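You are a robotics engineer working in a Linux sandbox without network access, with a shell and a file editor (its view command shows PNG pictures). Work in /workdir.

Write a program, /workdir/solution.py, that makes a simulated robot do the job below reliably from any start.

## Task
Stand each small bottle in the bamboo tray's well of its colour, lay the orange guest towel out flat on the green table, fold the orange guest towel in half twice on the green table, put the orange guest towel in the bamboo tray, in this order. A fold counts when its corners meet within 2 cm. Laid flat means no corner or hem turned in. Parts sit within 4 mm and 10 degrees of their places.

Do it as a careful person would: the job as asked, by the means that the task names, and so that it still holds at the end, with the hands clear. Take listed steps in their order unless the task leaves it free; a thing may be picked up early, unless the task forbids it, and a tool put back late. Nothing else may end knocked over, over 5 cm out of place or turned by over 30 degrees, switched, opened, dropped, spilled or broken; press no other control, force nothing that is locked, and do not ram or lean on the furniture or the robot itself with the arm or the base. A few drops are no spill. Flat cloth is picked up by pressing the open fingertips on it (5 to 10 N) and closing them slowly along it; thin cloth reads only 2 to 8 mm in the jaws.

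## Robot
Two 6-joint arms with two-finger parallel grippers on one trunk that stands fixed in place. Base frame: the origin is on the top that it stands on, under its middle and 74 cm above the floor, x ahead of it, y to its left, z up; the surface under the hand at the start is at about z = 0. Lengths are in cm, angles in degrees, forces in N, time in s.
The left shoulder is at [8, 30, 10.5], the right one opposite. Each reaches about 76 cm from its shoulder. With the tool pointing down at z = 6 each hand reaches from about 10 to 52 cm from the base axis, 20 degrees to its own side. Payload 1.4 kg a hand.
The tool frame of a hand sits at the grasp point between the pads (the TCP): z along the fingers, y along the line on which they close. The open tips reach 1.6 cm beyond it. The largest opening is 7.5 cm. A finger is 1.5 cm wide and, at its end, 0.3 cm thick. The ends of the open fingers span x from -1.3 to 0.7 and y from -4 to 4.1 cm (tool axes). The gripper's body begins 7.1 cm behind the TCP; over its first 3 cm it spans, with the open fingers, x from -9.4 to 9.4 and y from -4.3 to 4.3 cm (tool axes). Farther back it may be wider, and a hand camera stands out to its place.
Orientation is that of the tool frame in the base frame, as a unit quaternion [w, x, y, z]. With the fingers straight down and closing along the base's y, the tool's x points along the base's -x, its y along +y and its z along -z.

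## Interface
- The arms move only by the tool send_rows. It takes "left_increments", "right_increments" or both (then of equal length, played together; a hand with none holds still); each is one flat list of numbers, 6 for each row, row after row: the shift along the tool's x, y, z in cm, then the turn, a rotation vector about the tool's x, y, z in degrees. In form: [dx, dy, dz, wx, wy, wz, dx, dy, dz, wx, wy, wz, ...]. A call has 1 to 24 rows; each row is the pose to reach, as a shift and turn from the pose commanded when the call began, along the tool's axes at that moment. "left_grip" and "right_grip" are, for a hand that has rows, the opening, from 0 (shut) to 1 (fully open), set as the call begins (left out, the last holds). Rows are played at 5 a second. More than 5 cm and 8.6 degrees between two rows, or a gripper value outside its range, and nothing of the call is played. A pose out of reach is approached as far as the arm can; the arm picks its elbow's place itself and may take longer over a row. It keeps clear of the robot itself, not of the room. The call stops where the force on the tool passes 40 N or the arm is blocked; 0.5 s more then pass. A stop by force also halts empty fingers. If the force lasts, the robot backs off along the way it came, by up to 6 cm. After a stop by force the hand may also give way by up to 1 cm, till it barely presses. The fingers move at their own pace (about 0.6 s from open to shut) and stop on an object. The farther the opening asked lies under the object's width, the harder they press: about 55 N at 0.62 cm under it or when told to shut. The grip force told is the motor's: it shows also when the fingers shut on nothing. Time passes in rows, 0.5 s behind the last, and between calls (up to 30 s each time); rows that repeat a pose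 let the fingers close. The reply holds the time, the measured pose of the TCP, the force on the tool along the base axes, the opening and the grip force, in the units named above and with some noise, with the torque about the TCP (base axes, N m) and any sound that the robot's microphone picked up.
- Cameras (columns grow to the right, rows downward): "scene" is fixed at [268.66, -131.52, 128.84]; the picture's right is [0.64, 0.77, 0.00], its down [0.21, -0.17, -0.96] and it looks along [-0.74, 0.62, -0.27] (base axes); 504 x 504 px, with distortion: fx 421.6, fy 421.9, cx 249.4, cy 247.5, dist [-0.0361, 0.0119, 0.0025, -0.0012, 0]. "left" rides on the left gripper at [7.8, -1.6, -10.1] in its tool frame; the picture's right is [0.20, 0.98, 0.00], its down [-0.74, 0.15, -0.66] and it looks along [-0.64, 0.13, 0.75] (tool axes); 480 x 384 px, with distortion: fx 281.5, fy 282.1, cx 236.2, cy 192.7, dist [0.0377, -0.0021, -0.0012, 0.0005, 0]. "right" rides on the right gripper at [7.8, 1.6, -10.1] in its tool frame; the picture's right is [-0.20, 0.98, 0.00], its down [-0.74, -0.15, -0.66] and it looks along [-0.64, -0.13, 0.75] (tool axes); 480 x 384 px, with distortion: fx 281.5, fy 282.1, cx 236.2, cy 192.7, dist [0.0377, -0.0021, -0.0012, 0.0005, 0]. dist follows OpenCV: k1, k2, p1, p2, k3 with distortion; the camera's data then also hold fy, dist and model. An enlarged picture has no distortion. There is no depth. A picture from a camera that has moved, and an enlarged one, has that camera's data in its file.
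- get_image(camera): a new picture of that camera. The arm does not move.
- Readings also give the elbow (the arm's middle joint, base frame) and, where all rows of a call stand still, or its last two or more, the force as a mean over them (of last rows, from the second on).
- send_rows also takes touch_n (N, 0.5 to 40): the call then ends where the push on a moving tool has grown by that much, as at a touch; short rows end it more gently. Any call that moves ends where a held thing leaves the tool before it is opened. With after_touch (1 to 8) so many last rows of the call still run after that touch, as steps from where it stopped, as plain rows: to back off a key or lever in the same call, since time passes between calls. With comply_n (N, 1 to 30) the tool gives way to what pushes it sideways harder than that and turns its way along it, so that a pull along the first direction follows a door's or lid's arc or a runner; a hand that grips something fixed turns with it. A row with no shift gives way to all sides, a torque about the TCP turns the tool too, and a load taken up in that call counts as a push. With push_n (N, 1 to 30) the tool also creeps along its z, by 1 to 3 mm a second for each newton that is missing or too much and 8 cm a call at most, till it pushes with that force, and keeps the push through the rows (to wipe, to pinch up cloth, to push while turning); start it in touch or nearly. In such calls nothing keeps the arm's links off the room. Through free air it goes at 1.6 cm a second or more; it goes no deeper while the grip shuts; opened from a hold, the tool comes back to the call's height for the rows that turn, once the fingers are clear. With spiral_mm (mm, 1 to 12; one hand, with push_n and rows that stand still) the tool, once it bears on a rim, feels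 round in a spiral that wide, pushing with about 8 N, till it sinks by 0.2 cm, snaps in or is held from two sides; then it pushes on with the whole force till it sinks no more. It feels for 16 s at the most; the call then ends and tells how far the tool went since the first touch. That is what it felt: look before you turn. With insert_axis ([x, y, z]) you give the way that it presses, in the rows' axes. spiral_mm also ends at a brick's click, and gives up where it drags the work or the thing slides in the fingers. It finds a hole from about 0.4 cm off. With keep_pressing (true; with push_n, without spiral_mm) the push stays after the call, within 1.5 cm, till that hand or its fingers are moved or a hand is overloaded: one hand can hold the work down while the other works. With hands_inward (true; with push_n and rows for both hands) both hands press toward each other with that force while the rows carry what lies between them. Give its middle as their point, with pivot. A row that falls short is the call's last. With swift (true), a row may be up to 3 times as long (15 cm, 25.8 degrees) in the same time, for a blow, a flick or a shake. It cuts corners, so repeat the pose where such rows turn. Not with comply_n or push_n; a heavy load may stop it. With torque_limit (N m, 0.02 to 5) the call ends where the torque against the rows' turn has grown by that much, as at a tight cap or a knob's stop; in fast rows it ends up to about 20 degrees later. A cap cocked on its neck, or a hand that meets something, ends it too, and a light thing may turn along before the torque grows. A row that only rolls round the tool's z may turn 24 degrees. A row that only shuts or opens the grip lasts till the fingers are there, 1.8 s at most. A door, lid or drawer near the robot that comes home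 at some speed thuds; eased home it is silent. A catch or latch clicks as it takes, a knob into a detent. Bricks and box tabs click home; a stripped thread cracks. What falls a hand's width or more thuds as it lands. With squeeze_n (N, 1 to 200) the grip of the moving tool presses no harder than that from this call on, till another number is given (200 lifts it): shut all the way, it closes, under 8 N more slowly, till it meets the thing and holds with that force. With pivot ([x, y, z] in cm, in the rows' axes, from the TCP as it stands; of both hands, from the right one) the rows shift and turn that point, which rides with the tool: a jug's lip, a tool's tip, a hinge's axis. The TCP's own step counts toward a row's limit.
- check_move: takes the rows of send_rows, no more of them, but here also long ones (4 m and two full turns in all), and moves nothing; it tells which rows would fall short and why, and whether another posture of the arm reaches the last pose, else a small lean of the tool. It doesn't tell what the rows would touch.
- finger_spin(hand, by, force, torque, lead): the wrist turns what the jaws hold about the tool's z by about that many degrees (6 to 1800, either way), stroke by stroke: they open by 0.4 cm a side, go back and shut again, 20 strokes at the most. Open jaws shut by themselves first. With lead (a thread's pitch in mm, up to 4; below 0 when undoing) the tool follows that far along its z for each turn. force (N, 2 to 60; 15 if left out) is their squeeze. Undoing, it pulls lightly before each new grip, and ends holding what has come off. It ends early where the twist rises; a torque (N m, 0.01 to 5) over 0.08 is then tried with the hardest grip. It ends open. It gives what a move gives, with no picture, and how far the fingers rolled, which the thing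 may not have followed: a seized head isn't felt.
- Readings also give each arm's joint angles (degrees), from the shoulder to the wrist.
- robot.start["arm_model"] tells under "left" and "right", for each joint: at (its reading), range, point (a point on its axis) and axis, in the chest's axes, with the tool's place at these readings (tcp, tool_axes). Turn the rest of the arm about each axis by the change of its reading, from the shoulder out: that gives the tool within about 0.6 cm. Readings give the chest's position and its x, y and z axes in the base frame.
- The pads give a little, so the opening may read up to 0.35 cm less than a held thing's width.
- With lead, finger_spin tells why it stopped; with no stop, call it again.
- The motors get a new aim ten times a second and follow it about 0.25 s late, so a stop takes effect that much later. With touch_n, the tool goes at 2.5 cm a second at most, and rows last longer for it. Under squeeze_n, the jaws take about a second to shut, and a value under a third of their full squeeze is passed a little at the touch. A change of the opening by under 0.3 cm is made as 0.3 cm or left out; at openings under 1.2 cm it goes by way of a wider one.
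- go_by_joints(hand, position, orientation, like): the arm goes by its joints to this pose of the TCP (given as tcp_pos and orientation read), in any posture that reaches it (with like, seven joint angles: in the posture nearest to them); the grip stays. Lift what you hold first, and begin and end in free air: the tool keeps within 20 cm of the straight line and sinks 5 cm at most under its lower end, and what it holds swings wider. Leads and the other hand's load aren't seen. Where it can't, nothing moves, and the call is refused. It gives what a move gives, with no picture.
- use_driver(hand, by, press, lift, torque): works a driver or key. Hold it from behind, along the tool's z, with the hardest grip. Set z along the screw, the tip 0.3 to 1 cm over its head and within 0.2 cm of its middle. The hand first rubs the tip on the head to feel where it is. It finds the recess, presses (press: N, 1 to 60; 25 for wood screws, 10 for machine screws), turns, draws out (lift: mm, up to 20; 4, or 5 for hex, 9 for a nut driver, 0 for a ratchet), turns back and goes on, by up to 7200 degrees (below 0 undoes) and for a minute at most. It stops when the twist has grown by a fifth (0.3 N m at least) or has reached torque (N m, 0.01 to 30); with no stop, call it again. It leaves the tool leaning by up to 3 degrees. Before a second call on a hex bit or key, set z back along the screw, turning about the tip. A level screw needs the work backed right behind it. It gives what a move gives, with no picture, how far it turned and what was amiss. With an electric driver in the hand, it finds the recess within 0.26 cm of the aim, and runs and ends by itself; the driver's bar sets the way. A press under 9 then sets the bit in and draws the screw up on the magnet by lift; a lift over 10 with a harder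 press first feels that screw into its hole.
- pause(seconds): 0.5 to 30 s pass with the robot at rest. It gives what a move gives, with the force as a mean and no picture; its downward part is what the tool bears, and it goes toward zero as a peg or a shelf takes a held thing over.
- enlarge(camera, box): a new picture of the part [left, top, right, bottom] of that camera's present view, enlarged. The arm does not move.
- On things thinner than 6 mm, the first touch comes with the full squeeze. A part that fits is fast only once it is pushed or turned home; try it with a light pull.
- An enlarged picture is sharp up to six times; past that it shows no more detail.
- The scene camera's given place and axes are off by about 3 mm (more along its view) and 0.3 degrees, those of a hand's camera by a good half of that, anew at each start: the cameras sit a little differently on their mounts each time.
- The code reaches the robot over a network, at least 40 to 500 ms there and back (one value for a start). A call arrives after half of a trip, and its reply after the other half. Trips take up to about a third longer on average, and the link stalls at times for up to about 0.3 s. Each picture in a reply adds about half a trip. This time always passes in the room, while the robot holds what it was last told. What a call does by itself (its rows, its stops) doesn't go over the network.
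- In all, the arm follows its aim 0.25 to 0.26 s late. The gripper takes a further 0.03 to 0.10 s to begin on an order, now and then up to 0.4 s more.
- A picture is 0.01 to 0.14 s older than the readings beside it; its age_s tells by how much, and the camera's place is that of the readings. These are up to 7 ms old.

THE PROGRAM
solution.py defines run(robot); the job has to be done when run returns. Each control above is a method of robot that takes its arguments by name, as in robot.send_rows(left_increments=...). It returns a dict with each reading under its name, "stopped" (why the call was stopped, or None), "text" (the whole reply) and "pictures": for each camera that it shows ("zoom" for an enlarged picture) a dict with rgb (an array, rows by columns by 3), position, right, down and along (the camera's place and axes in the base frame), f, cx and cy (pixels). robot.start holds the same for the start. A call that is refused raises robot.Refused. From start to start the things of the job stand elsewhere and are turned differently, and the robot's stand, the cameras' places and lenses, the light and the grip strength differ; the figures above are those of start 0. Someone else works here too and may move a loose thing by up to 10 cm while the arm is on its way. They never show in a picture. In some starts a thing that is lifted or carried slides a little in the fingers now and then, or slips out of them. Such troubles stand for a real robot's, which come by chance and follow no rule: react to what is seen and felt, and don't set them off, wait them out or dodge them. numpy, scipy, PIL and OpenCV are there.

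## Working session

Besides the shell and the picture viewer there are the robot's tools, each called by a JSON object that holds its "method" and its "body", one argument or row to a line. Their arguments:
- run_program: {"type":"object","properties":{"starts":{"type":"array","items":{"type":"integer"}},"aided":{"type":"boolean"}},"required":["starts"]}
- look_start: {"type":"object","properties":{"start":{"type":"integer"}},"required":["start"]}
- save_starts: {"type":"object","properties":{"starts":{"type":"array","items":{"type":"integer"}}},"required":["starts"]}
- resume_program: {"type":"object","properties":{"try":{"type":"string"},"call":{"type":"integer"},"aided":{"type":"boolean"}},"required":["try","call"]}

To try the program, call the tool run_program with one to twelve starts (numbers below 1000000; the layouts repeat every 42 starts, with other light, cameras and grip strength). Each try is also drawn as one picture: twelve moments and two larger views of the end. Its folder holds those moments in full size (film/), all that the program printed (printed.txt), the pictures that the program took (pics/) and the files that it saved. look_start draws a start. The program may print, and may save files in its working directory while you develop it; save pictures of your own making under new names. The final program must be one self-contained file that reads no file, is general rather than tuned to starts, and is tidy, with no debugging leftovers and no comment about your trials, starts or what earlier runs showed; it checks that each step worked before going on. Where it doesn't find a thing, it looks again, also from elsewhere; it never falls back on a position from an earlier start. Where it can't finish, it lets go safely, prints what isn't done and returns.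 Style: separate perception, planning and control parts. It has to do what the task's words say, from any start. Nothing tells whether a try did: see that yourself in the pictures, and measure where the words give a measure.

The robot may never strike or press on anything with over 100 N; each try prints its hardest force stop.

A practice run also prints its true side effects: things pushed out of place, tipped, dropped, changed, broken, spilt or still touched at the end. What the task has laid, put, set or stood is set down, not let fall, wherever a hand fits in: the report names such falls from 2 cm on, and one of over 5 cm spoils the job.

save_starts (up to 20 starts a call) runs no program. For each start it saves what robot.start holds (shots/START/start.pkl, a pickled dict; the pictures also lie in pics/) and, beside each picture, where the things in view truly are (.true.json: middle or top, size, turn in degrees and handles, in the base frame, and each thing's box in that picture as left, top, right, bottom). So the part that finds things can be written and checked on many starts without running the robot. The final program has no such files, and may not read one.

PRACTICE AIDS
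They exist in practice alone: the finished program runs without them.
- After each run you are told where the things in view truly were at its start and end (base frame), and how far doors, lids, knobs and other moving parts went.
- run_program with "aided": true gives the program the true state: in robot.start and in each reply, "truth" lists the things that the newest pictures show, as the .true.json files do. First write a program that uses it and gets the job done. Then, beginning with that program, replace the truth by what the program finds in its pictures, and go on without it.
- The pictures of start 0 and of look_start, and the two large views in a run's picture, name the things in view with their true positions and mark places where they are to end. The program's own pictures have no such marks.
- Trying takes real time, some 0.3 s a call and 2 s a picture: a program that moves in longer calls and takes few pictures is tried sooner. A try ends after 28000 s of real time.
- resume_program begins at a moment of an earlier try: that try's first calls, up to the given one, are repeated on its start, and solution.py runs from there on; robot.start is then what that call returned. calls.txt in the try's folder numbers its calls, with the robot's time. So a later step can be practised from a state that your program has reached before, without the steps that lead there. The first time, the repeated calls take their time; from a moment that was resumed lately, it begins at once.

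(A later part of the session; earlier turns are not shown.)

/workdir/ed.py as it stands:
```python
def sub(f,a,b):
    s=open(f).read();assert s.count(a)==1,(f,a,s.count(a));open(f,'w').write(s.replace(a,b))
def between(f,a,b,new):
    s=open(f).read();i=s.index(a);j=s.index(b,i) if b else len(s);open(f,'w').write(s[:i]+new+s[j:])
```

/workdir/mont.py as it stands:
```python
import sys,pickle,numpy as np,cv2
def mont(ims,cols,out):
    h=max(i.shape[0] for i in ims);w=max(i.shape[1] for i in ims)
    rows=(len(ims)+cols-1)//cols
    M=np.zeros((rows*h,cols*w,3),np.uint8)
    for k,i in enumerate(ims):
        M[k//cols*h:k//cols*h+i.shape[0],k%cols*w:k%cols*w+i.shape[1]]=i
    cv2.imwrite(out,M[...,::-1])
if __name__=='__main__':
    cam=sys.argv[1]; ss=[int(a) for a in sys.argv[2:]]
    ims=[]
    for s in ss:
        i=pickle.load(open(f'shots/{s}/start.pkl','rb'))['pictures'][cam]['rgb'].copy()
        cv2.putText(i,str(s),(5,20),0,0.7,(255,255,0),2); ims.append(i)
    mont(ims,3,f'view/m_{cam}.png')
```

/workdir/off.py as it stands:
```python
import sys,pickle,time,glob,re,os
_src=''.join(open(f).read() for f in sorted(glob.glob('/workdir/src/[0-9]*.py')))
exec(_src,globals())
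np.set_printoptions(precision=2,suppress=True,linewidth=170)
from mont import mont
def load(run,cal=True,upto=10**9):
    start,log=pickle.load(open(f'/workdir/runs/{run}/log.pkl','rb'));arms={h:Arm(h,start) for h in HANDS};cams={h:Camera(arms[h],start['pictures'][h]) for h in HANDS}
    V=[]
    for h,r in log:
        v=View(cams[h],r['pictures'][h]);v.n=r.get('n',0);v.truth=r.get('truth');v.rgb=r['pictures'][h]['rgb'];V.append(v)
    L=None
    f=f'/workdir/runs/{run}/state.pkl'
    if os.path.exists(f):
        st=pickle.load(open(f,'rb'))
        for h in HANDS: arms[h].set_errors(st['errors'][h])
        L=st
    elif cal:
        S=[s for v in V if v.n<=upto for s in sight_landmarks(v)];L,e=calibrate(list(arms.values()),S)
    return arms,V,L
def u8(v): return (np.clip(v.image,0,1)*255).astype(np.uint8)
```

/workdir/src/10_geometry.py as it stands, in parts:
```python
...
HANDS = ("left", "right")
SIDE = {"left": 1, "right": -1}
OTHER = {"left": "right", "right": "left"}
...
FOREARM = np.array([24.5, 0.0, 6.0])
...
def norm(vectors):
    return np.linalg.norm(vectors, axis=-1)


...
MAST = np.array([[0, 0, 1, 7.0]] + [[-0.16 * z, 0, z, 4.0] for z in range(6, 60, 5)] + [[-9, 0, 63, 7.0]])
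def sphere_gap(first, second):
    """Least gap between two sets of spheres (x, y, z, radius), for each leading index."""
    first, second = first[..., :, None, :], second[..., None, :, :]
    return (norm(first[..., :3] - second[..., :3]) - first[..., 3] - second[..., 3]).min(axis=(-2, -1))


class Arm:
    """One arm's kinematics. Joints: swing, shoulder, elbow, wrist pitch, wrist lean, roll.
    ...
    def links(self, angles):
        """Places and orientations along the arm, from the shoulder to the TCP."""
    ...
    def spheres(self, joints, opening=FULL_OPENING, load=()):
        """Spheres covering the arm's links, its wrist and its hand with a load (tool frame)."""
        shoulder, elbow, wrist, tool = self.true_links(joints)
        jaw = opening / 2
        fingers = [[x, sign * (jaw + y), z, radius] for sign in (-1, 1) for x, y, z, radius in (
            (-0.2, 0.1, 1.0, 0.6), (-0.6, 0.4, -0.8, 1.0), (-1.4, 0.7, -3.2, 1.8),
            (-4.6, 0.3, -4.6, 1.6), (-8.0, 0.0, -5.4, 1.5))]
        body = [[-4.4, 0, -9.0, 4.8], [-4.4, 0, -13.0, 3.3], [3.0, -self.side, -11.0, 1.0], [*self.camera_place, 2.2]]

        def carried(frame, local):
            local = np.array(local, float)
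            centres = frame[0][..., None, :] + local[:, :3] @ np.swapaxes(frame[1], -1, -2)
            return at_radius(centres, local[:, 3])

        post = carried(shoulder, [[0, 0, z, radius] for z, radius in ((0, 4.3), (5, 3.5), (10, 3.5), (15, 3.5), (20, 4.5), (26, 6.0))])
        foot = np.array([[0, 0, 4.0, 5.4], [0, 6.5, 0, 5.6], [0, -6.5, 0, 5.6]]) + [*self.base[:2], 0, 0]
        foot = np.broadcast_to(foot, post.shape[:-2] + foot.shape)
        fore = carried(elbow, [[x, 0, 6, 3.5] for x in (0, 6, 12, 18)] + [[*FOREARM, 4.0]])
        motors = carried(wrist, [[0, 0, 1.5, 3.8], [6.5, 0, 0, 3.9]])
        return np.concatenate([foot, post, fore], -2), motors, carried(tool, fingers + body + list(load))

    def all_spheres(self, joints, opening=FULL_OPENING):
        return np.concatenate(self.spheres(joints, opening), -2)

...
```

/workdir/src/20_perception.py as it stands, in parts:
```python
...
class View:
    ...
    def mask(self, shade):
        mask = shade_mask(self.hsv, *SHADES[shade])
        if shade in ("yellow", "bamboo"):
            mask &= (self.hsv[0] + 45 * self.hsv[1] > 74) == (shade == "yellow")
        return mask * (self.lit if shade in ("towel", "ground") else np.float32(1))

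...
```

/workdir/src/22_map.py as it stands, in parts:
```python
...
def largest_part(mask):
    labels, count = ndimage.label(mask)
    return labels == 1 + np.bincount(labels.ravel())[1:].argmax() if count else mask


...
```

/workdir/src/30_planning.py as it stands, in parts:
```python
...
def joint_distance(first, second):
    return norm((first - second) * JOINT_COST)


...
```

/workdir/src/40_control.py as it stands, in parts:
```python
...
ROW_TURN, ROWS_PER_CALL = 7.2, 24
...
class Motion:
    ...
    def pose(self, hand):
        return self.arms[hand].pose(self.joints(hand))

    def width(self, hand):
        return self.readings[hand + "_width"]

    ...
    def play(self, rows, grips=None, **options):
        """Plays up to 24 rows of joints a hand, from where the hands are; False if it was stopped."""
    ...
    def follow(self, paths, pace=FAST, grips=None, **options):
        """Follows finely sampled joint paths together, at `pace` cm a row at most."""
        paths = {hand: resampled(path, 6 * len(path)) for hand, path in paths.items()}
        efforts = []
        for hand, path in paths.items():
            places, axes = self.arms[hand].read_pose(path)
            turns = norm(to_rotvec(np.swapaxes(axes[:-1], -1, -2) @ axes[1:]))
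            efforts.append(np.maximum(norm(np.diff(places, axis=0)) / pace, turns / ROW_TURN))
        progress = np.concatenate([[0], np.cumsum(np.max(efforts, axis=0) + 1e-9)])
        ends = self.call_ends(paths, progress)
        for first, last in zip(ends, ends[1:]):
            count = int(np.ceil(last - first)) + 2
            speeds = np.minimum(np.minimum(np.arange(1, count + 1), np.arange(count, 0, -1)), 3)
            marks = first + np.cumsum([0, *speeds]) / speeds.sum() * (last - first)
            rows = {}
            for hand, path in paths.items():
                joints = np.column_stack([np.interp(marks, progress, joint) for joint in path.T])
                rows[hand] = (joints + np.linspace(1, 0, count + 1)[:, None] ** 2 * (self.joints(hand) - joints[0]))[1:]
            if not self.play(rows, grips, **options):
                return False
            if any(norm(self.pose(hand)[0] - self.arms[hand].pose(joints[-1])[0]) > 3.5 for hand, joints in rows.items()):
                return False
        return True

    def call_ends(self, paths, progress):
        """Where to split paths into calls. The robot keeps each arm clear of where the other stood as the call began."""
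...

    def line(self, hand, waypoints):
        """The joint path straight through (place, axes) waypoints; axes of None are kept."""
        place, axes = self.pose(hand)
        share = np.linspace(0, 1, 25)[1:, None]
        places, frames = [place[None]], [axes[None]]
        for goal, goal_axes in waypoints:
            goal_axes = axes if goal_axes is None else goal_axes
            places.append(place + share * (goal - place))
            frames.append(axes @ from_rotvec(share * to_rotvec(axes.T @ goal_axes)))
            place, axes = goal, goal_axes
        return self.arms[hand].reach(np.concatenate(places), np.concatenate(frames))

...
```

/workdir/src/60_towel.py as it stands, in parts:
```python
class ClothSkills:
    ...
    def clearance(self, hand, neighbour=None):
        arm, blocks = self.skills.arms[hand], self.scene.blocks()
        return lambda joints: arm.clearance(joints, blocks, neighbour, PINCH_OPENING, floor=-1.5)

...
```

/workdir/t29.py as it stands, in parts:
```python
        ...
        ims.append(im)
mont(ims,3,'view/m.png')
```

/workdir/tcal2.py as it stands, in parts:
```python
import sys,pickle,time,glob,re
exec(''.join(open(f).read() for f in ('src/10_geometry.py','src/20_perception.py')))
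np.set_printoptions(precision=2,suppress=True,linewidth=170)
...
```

{"method": "run_program", "body": {
  "starts": [1,3,8,14],
  "aided": true
}}

```text
start 1: the program ran to its end; ended at 143 s after 350 calls; force stops 0; side effects: none; picture: runs/046_start1/film.png
truly, at the start (base frame, cm): bamboo tray middle [37.5, 28.3, 1.3], turned 102.0 degrees; small hand cream bottle middle [42.3, -31.2, 4.3], turned 75.0 degrees; small bath foam bottle middle [49.6, -39.6, 4.3], turned 75.0 degrees; small shower gel bottle middle [48.3, -32.8, 4.3], turned 75.0 degrees; small sun lotion bottle middle [37.7, -36.3, 4.3], turned 75.0 degrees; small pillow mist bottle middle [43.7, -38.0, 4.3], turned 75.0 degrees; orange guest towel middle [40.5, -7.4, 2.0], its own corners [[37.7, -16.3, 0.3], [45.3, -4.3, 0.3], [49.2, 0.9, 2.8], [32.4, -15.0, 0.3]], 27% lying open; green table top [28.0, -5.0, 0.0], turned 90.0 degrees; bamboo tray top [40.2, 28.8, 0.6], turned 102.0 degrees; small grey tray middle [44.5, -35.0, 0.7], turned 75.0 degrees
truly, at the end (base frame, cm): bamboo tray middle [37.5, 28.3, 1.3], turned 102.0 degrees; small hand cream bottle middle [42.3, -31.2, 4.3], turned 75.0 degrees; small bath foam bottle middle [49.6, -39.6, 4.3], turned 75.0 degrees; small shower gel bottle middle [48.3, -32.8, 4.3], turned 75.0 degrees; small sun lotion bottle middle [37.7, -36.3, 4.3], turned 75.0 degrees; small pillow mist bottle middle [43.7, -38.0, 4.3], turned 75.0 degrees; orange guest towel middle [40.5, -7.4, 2.0], its own corners [[37.7, -16.3, 0.3], [45.3, -4.3, 0.3], [49.2, 0.9, 2.8], [32.4, -15.0, 0.3]], 27% lying open; green table top [28.0, -5.0, 0.0], turned 90.0 degrees; bamboo tray top [40.2, 28.8, 0.6], turned 102.0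 degrees; small grey tray middle [44.5, -35.0, 0.7], turned 75.0 degrees
309
left hand would fall short: row 16, 17, 18, 19, 20, 21, 22, 23, 24 (row 16: the arm would meet the other arm; short by 0.8 cm and 2.0 degrees; no clear posture reaches the last pose from here; it does with the tool turned by [-10.0, 11.0, -2.0] degrees about the base axes)

start 3: the program ran to its end; ended at 156 s after 338 calls; force stops 0; side effects: none; picture: runs/046_start3/film.png
truly, at the start (base frame, cm): bamboo tray middle [42.1, 35.1, 1.3], turned 85.0 degrees; small hand cream bottle middle [33.5, -27.5, 4.3], turned 100.0 degrees; small bath foam bottle middle [43.7, -32.1, 4.3], turned 100.0 degrees; small shower gel bottle middle [39.6, -26.5, 4.3], turned 100.0 degrees; small sun lotion bottle middle [31.5, -34.2, 4.3], turned 100.0 degrees; small pillow mist bottle middle [37.6, -33.1, 4.3], turned 100.0 degrees; orange guest towel middle [40.5, 2.6, 2.0], its own corners [[37.7, -6.3, 0.3], [45.3, 5.7, 0.3], [49.2, 10.9, 2.8], [32.4, -5.0, 0.3]], 27% lying open; bamboo tray top [44.8, 34.9, 0.6], turned 85.0 degrees; small grey tray middle [37.1, -30.1, 0.7], turned 100.0 degrees; rosehip tea tin middle [25.4, 36.0, -26.6], turned 90.0 degrees; sugar lumps carton middle [25.4, 43.9, -25.0], turned 90.0 degrees
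truly, at the end (base frame, cm): bamboo tray middle [42.1, 35.1, 1.3], turned 85.0 degrees; orange guest towel middle [40.5, 2.6, 2.0], its own corners [[37.7, -6.3, 0.3], [45.3, 5.7, 0.3], [49.2, 10.9, 2.8], [32.4, -5.0, 0.3]], 27% lying open; bamboo tray top [44.8, 34.9, 0.6], turned 85.0 degrees; small grey tray middle [37.1, -30.1, 0.7], turned 100.0 degrees; sugar lumps carton middle [25.4, 43.9, -25.0], turned 90.0 degrees
index 0 is out of bounds for axis 0 with size 0
index 0 is out of bounds for axis 0 with size 0
298
left hand would fall short: row 21, 22, 23, 24 (row 21: the arm would meet the other arm; short by 1.2 cm and 4.0 degrees; no clear posture reaches the last pose from here; it does with the tool turned by [-10.0, -11.0, 3.0] degrees about the base axes)

start 8: the program ran to its end; ended at 315 s after 359 calls; force stops 0; side effects: none; picture: runs/046_start8/film.png
truly, at the start (base frame, cm): bamboo tray middle [33.5, 27.9, 1.3], turned 91.0 degrees; small hand cream bottle middle [39.2, -31.8, 4.3], turned 106.0 degrees; small bath foam bottle middle [49.9, -35.2, 4.3], turned 106.0 degrees; small shower gel bottle middle [45.2, -30.1, 4.3], turned 106.0 degrees; small sun lotion bottle middle [38.0, -38.6, 4.3], turned 106.0 degrees; small pillow mist bottle middle [43.9, -36.9, 4.3], turned 106.0 degrees; orange guest towel middle [40.5, -7.4, 2.0], its own corners [[37.7, -16.3, 0.3], [45.3, -4.3, 0.3], [49.2, 0.9, 2.8], [32.4, -15.0, 0.3]], 27% lying open; green table top [28.0, -5.0, 0.0], turned 90.0 degrees; bamboo tray top [36.2, 27.9, 0.6], turned 91.0 degrees; small grey tray middle [43.1, -33.9, 0.7], turned 106.0 degrees
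truly, at the end (base frame, cm): bamboo tray middle [33.5, 27.9, 1.3], turned 91.0 degrees; small hand cream bottle middle [39.2, -31.8, 4.3], turned 106.0 degrees; small bath foam bottle middle [49.9, -35.2, 4.3], turned 106.0 degrees; small shower gel bottle middle [45.2, -30.1, 4.3], turned 106.0 degrees; small sun lotion bottle middle [38.0, -38.6, 4.3], turned 106.0 degrees; small pillow mist bottle middle [43.9, -36.9, 4.3], turned 106.0 degrees; orange guest towel middle [40.5, -7.4, 2.0], its own corners [[37.7, -16.3, 0.3], [45.3, -4.3, 0.3], [49.2, 0.9, 2.8], [32.4, -15.0, 0.3]], 27% lying open; green table top [28.0, -5.0, 0.0], turned 90.0 degrees; bamboo tray top [36.2, 27.9, 0.6], turned 91.0 degrees; small grey tray middle [43.1, -33.9, 0.7], turned 106.0 degrees
318
left hand would fall short: row 15, 16, 17, 18, 19, 20, 21, 22, 23, 24 (row 15: the arm would meet the other arm; short by 0.8 cm and 4.0 degrees; no clear posture reaches the last pose from here; it does with the tool turned by [-25.0, 13.0, -11.0] degrees about the base axes)

start 14: the program ran to its end; ended at 253 s after 364 calls; force stops 0; side effects: none; picture: runs/046_start14/film.png
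truly, at the start (base frame, cm): bamboo tray middle [41.9, 22.9, 1.3], turned 91.0 degrees; small hand cream bottle middle [38.6, -32.3, 4.3], turned 72.0 degrees; small bath foam bottle middle [45.5, -41.1, 4.3], turned 72.0 degrees; small shower gel bottle middle [44.5, -34.2, 4.3], turned 72.0 degrees; small sun lotion bottle middle [33.7, -37.2, 4.3], turned 72.0 degrees; small pillow mist bottle middle [39.6, -39.1, 4.3], turned 72.0 degrees; orange guest towel middle [40.5, -7.4, 2.0], its own corners [[37.7, -16.3, 0.3], [45.3, -4.3, 0.3], [49.2, 0.9, 2.8], [32.4, -15.0, 0.3]], 27% lying open; green table top [28.0, -5.0, 0.0], turned 90.0 degrees; bamboo tray top [44.6, 23.0, 0.6], turned 91.0 degrees; small grey tray middle [40.6, -36.2, 0.7], turned 72.0 degrees
truly, at the end (base frame, cm): bamboo tray middle [41.9, 22.9, 1.3], turned 91.0 degrees; small hand cream bottle middle [38.6, -32.3, 4.3], turned 72.0 degrees; small bath foam bottle middle [45.5, -41.1, 4.3], turned 72.0 degrees; small shower gel bottle middle [44.5, -34.2, 4.3], turned 72.0 degrees; small sun lotion bottle middle [33.7, -37.2, 4.3], turned 72.0 degrees; small pillow mist bottle middle [39.6, -39.1, 4.3], turned 72.0 degrees; orange guest towel middle [40.5, -7.4, 2.0], its own corners [[37.7, -16.3, 0.3], [45.3, -4.3, 0.3], [49.2, 0.9, 2.8], [32.4, -15.0, 0.3]], 27% lying open; green table top [28.0, -5.0, 0.0], turned 90.0 degrees; bamboo tray top [44.6, 23.0, 0.6], turned 91.0 degrees; small grey tray middle [40.6, -36.2, 0.7], turned 72.0 degrees
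319
left hand would fall short: row 16, 17, 18, 19, 20, 21, 22, 23, 24 (row 16: the arm would meet the other arm; short by 0.7 cm and 4.0 degrees; no clear posture reaches the last pose from here; it does with the tool turned by [-12.0, -3.0, -8.0] degrees about the base axes)
```

```bash
cd /workdir; cat > t31.py <<'E'
from off import *
import collections
D=[]
for n in (1,3,8,14):
    start,log=pickle.load(open(f'runs/046_start{n}/log.pkl','rb'));arms={h:Arm(h,start) for h in HANDS}
    for h,path,qo,w,wo,t in pickle.load(open(f'runs/046_start{n}/chk.pkl','rb')):
        m=re.search(r'\(row (\d+): ([^;]*);.*?short by ([\d.]+) cm',t)
        D.append((h,path,qo,w,wo,int(m[1])-1 if m else 24,m[2] if m else 'ok'))
print(collections.Counter(d[-1] for d in D))
pickle.dump(D,open('chk.pkl','wb'))
res=collections.defaultdict(list)
for h,path,qo,w,wo,i,why in D:
    if 'other' in why and i>0:
        A=arms[h].all_spheres(path[i-1:i+1],w);B=arms[OTHER[h]].all_spheres(qo,wo)
        G=norm(A[:,:,None,:3]-B[:,:3])-A[:,:,None,3]-B[:,3];a,b=np.unravel_index(G[1].argmin(),G[1].shape)
        res['all'].append((G[0].min(),G[1].min()));res[tuple(sorted((int(a),int(b))))].append((G[0].min(),G[1].min()))
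X=np.array(res['all']);print(len(X),np.percentile(X[:,1],[1,10,50,75,90,97,100]),np.percentile(X[:,0]-X[:,1],[10,50,90]))
for k,v in sorted(res.items(),key=lambda kv:-np.max(np.array(kv[1])[:,1]))[:22]: print(k,len(v),np.sort(np.array(v)[:,1])[::-1][:8])
for why in set(d[-1] for d in D):
    if 'other' not in why and why!='ok':
        X=np.array([[arms[h].clearance(path[i],opening=w,floor=-20)] for h,path,qo,w,wo,i,y in D if y==why]);print(why,len(X),np.percentile(X,[1,10,50,75,90,97,100]))
E
python3 t31.py
```

```text
Counter({'the arm would meet the other arm': 850, "the arm would meet the robot's body": 212, 'ok': 169, 'joint 6 at its end (1 is at the shoulder)': 11, 'joint 4 at its end (1 is at the shoulder)': 2})
850 [-4.41 -2.46 -1.01 -0.36  0.23  1.05  3.33] [0.22 0.74 1.37]
all 850 [3.33 2.73 2.65 2.48 2.45 2.41 2.41 2.28]
(8, 25) 1 [3.33]
(8, 15) 24 [2.73 2.45 2.41 2.41 2.13 1.76 1.49 1.48]
(10, 15) 6 [ 2.65  2.48  2.28  2.06  1.92 -0.27]
(13, 20) 1 [1.64]
(14, 25) 6 [1.58 0.46 0.31 0.27 0.13 0.11]
(12, 29) 6 [1.4  1.39 1.19 0.8  0.71 0.2 ]
(15, 23) 6 [ 1.3   0.82  0.04 -0.11 -0.21 -0.29]
(14, 29) 13 [ 1.12  0.4   0.39  0.14 -0.25 -0.45 -0.47 -0.5 ]
(15, 20) 33 [1.   0.56 0.54 0.32 0.18 0.18 0.06 0.02]
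(15, 26) 72 [0.93 0.63 0.33 0.33 0.27 0.21 0.14 0.14]
(13, 29) 8 [ 0.93  0.61  0.12 -0.21 -0.53 -0.55 -0.82 -1.47]
(15, 25) 27 [ 0.93  0.41  0.25  0.23  0.14 -0.1  -0.17 -0.25]
(12, 15) 15 [ 0.92  0.86  0.52  0.2  -0.39 -0.42 -0.78 -0.84]
(27, 29) 7 [ 0.87 -1.04 -1.58 -1.85 -1.88 -1.94 -2.55]
(14, 15) 68 [0.85 0.47 0.42 0.12 0.12 0.07 0.06 0.05]
(13, 15) 40 [0.77 0.76 0.76 0.7  0.65 0.61 0.47 0.44]
(14, 20) 5 [ 0.76  0.15 -0.05 -0.36 -1.25]
(15, 18) 14 [ 0.61  0.43  0.34  0.22 -0.42 -0.61 -0.64 -0.72]
(11, 15) 17 [ 0.51 -0.1  -0.29 -0.62 -0.64 -0.79 -0.81 -0.83]
(20, 27) 3 [ 0.43  0.04 -1.44]
(7, 25) 1 [0.43]
the arm would meet the robot's body 212 [-4.33 -2.57 -0.66 -0.02  0.5   0.98  1.63]
joint 6 at its end (1 is at the shoulder) 11 [1.04 3.53 3.69 3.71 3.71 3.72 3.72]
joint 4 at its end (1 is at the shoulder) 2 [3.63 3.63 3.64 3.65 3.65 3.65 3.65]
```

```bash
cd /workdir; cat > t32.py <<'E'
from off import *
D=pickle.load(open('chk.pkl','rb'));start,log=pickle.load(open('runs/046_start1/log.pkl','rb'));arms={h:Arm(h,start) for h in HANDS}
# frames: 0 shoulder(upper) 1 elbow(fore) 2 wrist 3 tool 4 foot ; rows: frame,x,y,z,r, mode(1: y mirrored by side, 2: finger +, 3: finger -)
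M=[[4,0,0,4,5.4,0],[4,0,6.5,0,5.6,0],[4,0,-6.5,0,5.6,0]]
M+=[[0,0,0,z,r,0] for z,r in ((0,4.3),(5,3.5),(10,3.5),(15,3.5),(20,4.5),(26,6.0))]
M+=[[1,x,0,6,3.5,0] for x in (0,6,12,18)]+[[1,24.5,0,6,4.0,0]]
M+=[[2,0,0,1.5,3.8,0],[2,6.5,0,0,3.9,0]]
F=[(-0.2,0.1,1.0,0.6),(-0.6,0.4,-0.8,1.0),(-1.4,0.7,-3.2,1.8),(-4.6,0.3,-4.6,1.6),(-8.0,0.0,-5.4,1.5)]
M+=[[3,*f,2] for f in F]
M+=[[3,-4.4,0,-9,4.8,0],[3,-4.4,0,-13,3.3,0],[3,3,-1,-11,1,1],[3,7.8,-1.6,-10.1,2.2,1]]
M=np.array(M,float);fr=M[:,0].astype(int);mode=M[:,5];P0=M[:,1:5].copy();fi=np.flatnonzero(mode==2);idx=np.r_[np.arange(len(M)),fi];sg=np.r_[np.ones(len(M)),-np.ones(len(fi))]
def frames(h,q):
    L=arms[h].links(q);L.append((np.broadcast_to([*arms[h].base[:2],0],L[0][0].shape),np.broadcast_to(np.eye(3),L[0][1].shape)));return np.stack([l[0] for l in L],-2),np.stack([l[1] for l in L],-3)
def centres(P,O,R,side,w):
    loc=np.broadcast_to(P[idx,:3],(len(O),len(idx),3)).copy();m=mode[idx]
    loc[:,:,1]=np.where(m==2,sg*(loc[:,:,1]+w[:,None]/2),np.where(m==1,loc[:,:,1]*side[:,None],loc[:,:,1]))
    return O[:,fr[idx]]+np.einsum('nsij,nsj->nsi',R[:,fr[idx]],loc)
S=[]
for h,path,qo,w,wo,i,why in D:
    if 'other' in why and i>0: S+=[(h,path[i-1],qo,w,wo,1),(h,path[i],qo,w,wo,-1)]
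    if why=='ok': S+=[(h,path[-1],qo,w,wo,1)]
fa=[frames(s[0],s[1]) for s in S];fb=[frames(OTHER[s[0]],s[2]) for s in S]
OA,RA,OB,RB=[np.array([f[j] for f in ff]) for ff in (fa,fb) for j in (0,1)]
side=np.array([SIDE[s[0]] for s in S]);W=np.array([s[3:5] for s in S]);y=np.array([s[5] for s in S])
def gaps(P):
    A=centres(P,OA,RA,side,W[:,0]);B=centres(P,OB,RB,-side,W[:,1]);r=P[idx,3]
    d=A[:,:,None]-B[:,None];n=norm(d);return n-r[:,None]-r,d/n[...,None]
P=P0.copy();m=np.zeros((len(P),4));m[:]=0.0
import torch_free if False else None
E
python3 - <<'E'
s=open('/workdir/t32.py').read().replace("import torch_free if False else None\n","")
s+='''
def evaluate(P,T=.15):
    G,u=gaps(P);g0=G.min((1,2),keepdims=True);w=np.exp(-(G-g0)/T);w/=w.sum((1,2),keepdims=True);g=g0[:,0,0]
    J=np.zeros((len(g),len(P),4));md=mode[idx]
    for R,sgn,ax,sd in ((RA,1,2,side),(RB,-1,1,-side)):
        dc=sgn*(w[...,None]*u).sum(ax);dl=np.einsum('nsij,nsi->nsj',R[:,fr[idx]],dc);dl[:,:,1]*=np.where(md==2,sg,np.where(md==1,sd[:,None],1))
        np.add.at(J,(slice(None),idx),np.concatenate([dl,-w.sum(ax)[...,None]],-1))
    return g,J.reshape(len(g),-1)
def report(g): print('blocked',np.percentile(g[y<0],[1,10,50,90,97,99,100]),'ok',np.percentile(g[y>0],[0,1,3,10,50]))
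prior=np.full(P.shape,.6);prior[:,1]=np.where(mode==0,4,.6)[:];prior[:3]=3;prior=prior.ravel()
report(evaluate(P)[0])
for it in range(40):
    g,J=evaluate(P);v=np.maximum(0.1-y*g,0);wt=np.where(y<0,2.,1.)*(v>0)/np.sqrt(1+v/.5)
    Aa=np.vstack([J*wt[:,None],np.diag(prior),np.eye(P.size)*1.5]);b=np.r_[y*v*wt,-prior*(P-P0).ravel(),np.zeros(P.size)]
    P=P+np.linalg.lstsq(Aa,b,rcond=None)[0].reshape(P.shape)*.7
report(evaluate(P)[0])
for a,b,f in zip(P0,P,fr): print(f,a,b.round(1))
pickle.dump(P,open('sph.pkl','wb'))
'''
open('/workdir/t32.py','w').write(s)
E
time python3 t32.py
```

```text
blocked [-4.32 -2.46 -0.88  0.37  1.19  2.46  3.45] ok [-6.03 -4.36 -3.78 -2.39 -0.22]
blocked [-2.27 -1.48 -0.62  0.05  0.36  0.53  1.23] ok [-2.22 -1.37 -1.   -0.6   0.18]
4 [0.  0.  4.  5.4] [-0.   0.   4.   5.4]
4 [0.  6.5 0.  5.6] [-0.   6.5 -0.   5.6]
4 [ 0.  -6.5  0.   5.6] [-0.  -6.5  0.   5.6]
0 [0.  0.  0.  4.3] [ 0.  -0.   0.   4.3]
0 [0.  0.  5.  3.5] [0.  0.  5.  3.5]
0 [ 0.   0.  10.   3.5] [ 0.   0.  10.   3.5]
0 [ 0.   0.  15.   3.5] [-0.   0.  15.   3.5]
0 [ 0.   0.  20.   4.5] [-0.   0.  20.   4.3]
0 [ 0.  0. 26.  6.] [-0.7 -0.1 28.7  7.9]
1 [0.  0.  6.  3.5] [ 0.  -0.   6.   3.5]
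1 [6.  0.  6.  3.5] [5.8 0.  5.2 5.7]
1 [12.   0.   6.   3.5] [12.1  0.   6.5  3.7]
1 [18.   0.   6.   3.5] [19.3 -0.1  4.6  3.9]
1 [24.5  0.   6.   4. ] [24.2 -0.   6.2  5. ]
2 [0.  0.  1.5 3.8] [-0.1 -0.1  3.1  4. ]
2 [6.5 0.  0.  3.9] [6.5 0.1 0.  3.8]
3 [-0.2  0.1  1.   0.6] [ 0.9 -0.2  0.1  0.2]
3 [-0.6  0.4 -0.8  1. ] [-0.5  0.9 -1.   0.1]
3 [-1.4  0.7 -3.2  1.8] [-0.1  3.  -5.9  0.5]
3 [-4.6  0.3 -4.6  1.6] [-5.9  0.8 -3.5  0.5]
3 [-8.   0.  -5.4  1.5] [-8.5  2.1 -6.6  1.1]
3 [-4.4  0.  -9.   4.8] [-8.6 -0.  -9.6  1.1]
3 [ -4.4   0.  -13.    3.3] [ -4.5   0.  -14.5   2.9]
3 [  3.  -1. -11.   1.] [  2.7  -1.3 -11.8   0.5]
3 [  7.8  -1.6 -10.1   2.2] [  8.8  -1.7 -10.9   1.3]
real	0m11.990s
user	0m14.867s
sys	0m1.376s
```

```bash
cd /workdir; cat > t33.py <<'E'
from off import *
import collections
D=pickle.load(open('chk.pkl','rb'));start,log=pickle.load(open('runs/046_start1/log.pkl','rb'));arms={h:Arm(h,start) for h in HANDS}
res=collections.defaultdict(list);X=[]
for h,path,qo,w,wo,i,why in D:
    if 'body' in why and i>0:
        l,m,hd=arms[h].spheres(path[i],w);A=np.vstack([m,hd]);B=np.vstack([l,MAST]);G=norm(A[:,None,:3]-B[:,:3])-A[:,None,3]-B[:,3];G[:2,9:14]=9
        a,b=np.unravel_index(G.argmin(),G.shape);res[int(b)].append((G.min(),a,*(A[a,:3]*[1,SIDE[h],1])))
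    if 'other' in why and i>0:
        X.append(sphere_gap(arms[h].all_spheres(path[i-1:i+1],w),arms[OTHER[h]].all_spheres(qo,wo)))
for k,v in sorted(res.items()):
    v=np.array(v);print(k,len(v),np.percentile(v[:,0],[10,50,90,100]),v[np.argsort(-v[:,0])[:3],1:].round(0).tolist())
X=np.array(X);print(np.percentile(X[:,1],[1,10,50,75,90,97,99,100]))
E
python3 t33.py
python3 - <<'E'
from ed import *
sub('src/10_geometry.py',"""post = carried(shoulder, [[0, 0, z, radius] for z, radius in ((0, 4.3), (5, 3.5), (10, 3.5), (15, 3.5), (20, 4.5), (26, 6.0))])""","""post = carried(shoulder, [[0, 0, z, radius] for z, radius in ((0, 4.3), (5, 3.5), (10, 3.5), (15, 3.5), (20, 4.2), (28.5, 7.6))])""")
sub('src/10_geometry.py',"""fore = carried(elbow, [[x, 0, 6, 3.5] for x in (0, 6, 12, 18)] + [[*FOREARM, 4.0]])""","""fore = carried(elbow, [[x, 0, 5.6, radius] for x, radius in ((0, 3.5), (6, 5.2), (12, 3.6), (18.5, 3.6), (24.3, 4.6))])""")
sub('src/10_geometry.py',"[[0, 0, 1.5, 3.8], [6.5, 0, 0, 3.9]]","[[0, 0, 2.5, 3.8], [6.5, 0, 0, 3.7]]")
E
python3 t33.py
```

```text
1 7 [-1.36 -0.11  1.11  1.28] [[2.0, 7.0, 20.0, 6.0], [3.0, 4.0, 17.0, 3.0], [7.0, 11.0, 23.0, 4.0]]
2 11 [0.08 0.47 0.96 1.63] [[2.0, 7.0, 19.0, 7.0], [7.0, 8.0, 19.0, 5.0], [7.0, 7.0, 17.0, 3.0]]
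3 72 [-1.13 -0.1   0.65  1.51] [[9.0, 12.0, 22.0, 11.0], [12.0, 18.0, 31.0, 12.0], [4.0, 12.0, 23.0, 10.0]]
4 19 [-1.06 -0.59 -0.01  0.13] [[15.0, 10.0, 26.0, 17.0], [15.0, 12.0, 27.0, 16.0], [15.0, 11.0, 31.0, 17.0]]
5 7 [-1.05 -0.49 -0.36 -0.22] [[15.0, 6.0, 25.0, 20.0], [15.0, 6.0, 26.0, 19.0], [15.0, 13.0, 30.0, 21.0]]
14 21 [-1.66 -1.09 -0.31  0.64] [[7.0, 4.0, 0.0, 8.0], [6.0, 7.0, 3.0, 6.0], [8.0, 4.0, 6.0, 4.0]]
15 1 [-0.31 -0.31 -0.31 -0.31] [[7.0, 3.0, 2.0, 8.0]]
16 20 [-1.27 -0.45  0.51  0.58] [[3.0, 3.0, -2.0, 11.0], [8.0, 4.0, 0.0, 11.0], [6.0, 4.0, 1.0, 11.0]]
17 33 [-2.94 -1.76 -0.87 -0.66] [[12.0, 4.0, -5.0, 15.0], [12.0, 5.0, 3.0, 15.0], [11.0, 2.0, 2.0, 16.0]]
18 16 [-4.34 -3.13 -2.12 -1.96] [[11.0, -0.0, -2.0, 20.0], [0.0, 2.0, -3.0, 20.0], [15.0, -1.0, -2.0, 19.0]]
19 4 [-3.95 -3.58 -2.02 -1.49] [[1.0, 2.0, 1.0, 25.0], [1.0, 0.0, 1.0, 25.0], [1.0, -1.0, 3.0, 27.0]]
20 1 [-2.69 -2.69 -2.69 -2.69] [[1.0, -2.0, -4.0, 30.0]]
[-4.41 -2.44 -1.01 -0.36  0.23  1.04  2.1   3.33]
1 7 [-1.36 -0.11  1.11  1.28] [[2.0, 7.0, 20.0, 6.0], [3.0, 4.0, 17.0, 3.0], [7.0, 11.0, 23.0, 4.0]]
2 11 [0.08 0.47 0.96 1.63] [[2.0, 7.0, 19.0, 7.0], [7.0, 8.0, 19.0, 5.0], [7.0, 7.0, 17.0, 3.0]]
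3 72 [-1.13 -0.1   0.65  1.51] [[9.0, 12.0, 22.0, 11.0], [12.0, 18.0, 31.0, 12.0], [4.0, 12.0, 23.0, 10.0]]
4 19 [-1.06 -0.59 -0.01  0.13] [[15.0, 10.0, 26.0, 17.0], [15.0, 12.0, 27.0, 16.0], [15.0, 11.0, 31.0, 17.0]]
5 7 [-1.05 -0.49 -0.36 -0.22] [[15.0, 6.0, 25.0, 20.0], [15.0, 6.0, 26.0, 19.0], [15.0, 13.0, 30.0, 21.0]]
14 21 [-1.66 -1.09 -0.31  0.64] [[7.0, 4.0, 0.0, 8.0], [6.0, 7.0, 3.0, 6.0], [8.0, 4.0, 6.0, 4.0]]
15 1 [-0.31 -0.31 -0.31 -0.31] [[7.0, 3.0, 2.0, 8.0]]
16 20 [-1.27 -0.45  0.51  0.58] [[3.0, 3.0, -2.0, 11.0], [8.0, 4.0, 0.0, 11.0], [6.0, 4.0, 1.0, 11.0]]
17 33 [-2.94 -1.76 -0.87 -0.66] [[12.0, 4.0, -5.0, 15.0], [12.0, 5.0, 3.0, 15.0], [11.0, 2.0, 2.0, 16.0]]
18 17 [-4.33 -2.96 -2.14 -1.96] [[11.0, -0.0, -2.0, 20.0], [1.0, 2.0, -1.0, 22.0], [0.0, 2.0, -2.0, 21.0]]
19 4 [-3.75 -3.38 -1.82 -1.29] [[1.0, 2.0, 1.0, 25.0], [1.0, 0.0, 1.0, 25.0], [1.0, -1.0, 3.0, 27.0]]
[-4.41 -2.41 -0.89 -0.29  0.16  0.6   1.01  1.49]
```

```bash
cd /workdir; python3 - <<'E'
from ed import *
sub('src/10_geometry.py',"((0, 4.3), (5, 3.5)","((0, 4.9), (5, 3.5)")
sub('src/10_geometry.py',"[[0, 0, 4.0, 5.4], [0, 6.5, 0, 5.6], [0, -6.5, 0, 5.6]]","[[0, 0, 4.0, 5.4], [0, 6.5, 1, 5.9], [0, -6.5, 1, 5.9]]")
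s=open('src/40_control.py').read()
a=s.index("        ends = self.call_ends(paths, progress)");b=s.index("    def line(self, hand, waypoints)")
s=s[:a]+'''        reached = 0.0
        while reached < progress[-1]:
            last = self.call_end(paths, progress, reached)
            count = int(np.ceil(last - reached)) + 2
            speeds = np.minimum(np.minimum(np.arange(1, count + 1), np.arange(count, 0, -1)), 3)
            marks = reached + np.cumsum([0, *speeds]) / speeds.sum() * (last - reached)
            rows = {}
            for hand, path in paths.items():
                joints = np.column_stack([np.interp(marks, progress, joint) for joint in path.T])
                rows[hand] = (joints + np.linspace(1, 0, count + 1)[:, None] ** 2 * (self.joints(hand) - joints[0]))[1:]
            if not self.play(rows, grips, **options):
                return False
            if any(norm(self.pose(hand)[0] - self.arms[hand].pose(joints[-1])[0]) > 3.5 for hand, joints in rows.items()):
                got = marks[1 + sum(joint_distance(joints, self.joints(hand)) for hand, joints in rows.items()).argmin()]
                if not reached + 1 < got < last:
                    return False
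                last = got
            reached = last
        return True

    def call_end(self, paths, progress, reached):
        """How far along the paths one call may go. The robot keeps each arm clear of where the other stood as it began."""
        end, then = progress[-1], np.searchsorted(progress, reached)
        if len(paths) == 2:
            first, second = (self.arms[hand].all_spheres(path[then:], self.width(hand)) for hand, path in paths.items())
            gaps = np.minimum(sphere_gap(first, second[0]), sphere_gap(first[0], second))
            tight = (gaps < np.minimum(1.5, sphere_gap(first, second) - 0.7)) & (progress[then:] > reached + 0.5)
            end = min(progress[then:][tight], default=end)
        calls = 1 + int((end - reached) / (ROWS_PER_CALL - 2))
        return end if calls == 1 else reached + (end - reached) / calls

'''+s[b:]
open('src/40_control.py','w').write(s)
E
cat > t34.py <<'E'
from off import *
ims=[]
for run,a,b in (('045_start14',262,280),('045_start39',160,181),('045_start26',150,169),('045_start39',295,312)):
    arms,V,L=load(run);V=[v for v in V if a<v.n<=b][-4:]
    for v in V:
        im=u8(v).copy();g=(v.mask('ground')+v.mask('bamboo'))>0
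        t=v.mask('towel')>0;hull=np.zeros(t.shape,np.uint8);cv2.fillConvexPoly(hull,cv2.convexHull(cv2.findNonZero(largest_part(t).astype(np.uint8))),1)
        im[g&(hull>0)]=(0,0,255);cv2.putText(im,f'{run} {v.n}',(5,15),0,.5,(255,255,0),1);ims.append(cv2.resize(im,None,fx=.8,fy=.8))
mont(ims,5,'view/m.png')
E
python3 t34.py
```

```text
(no output)
```

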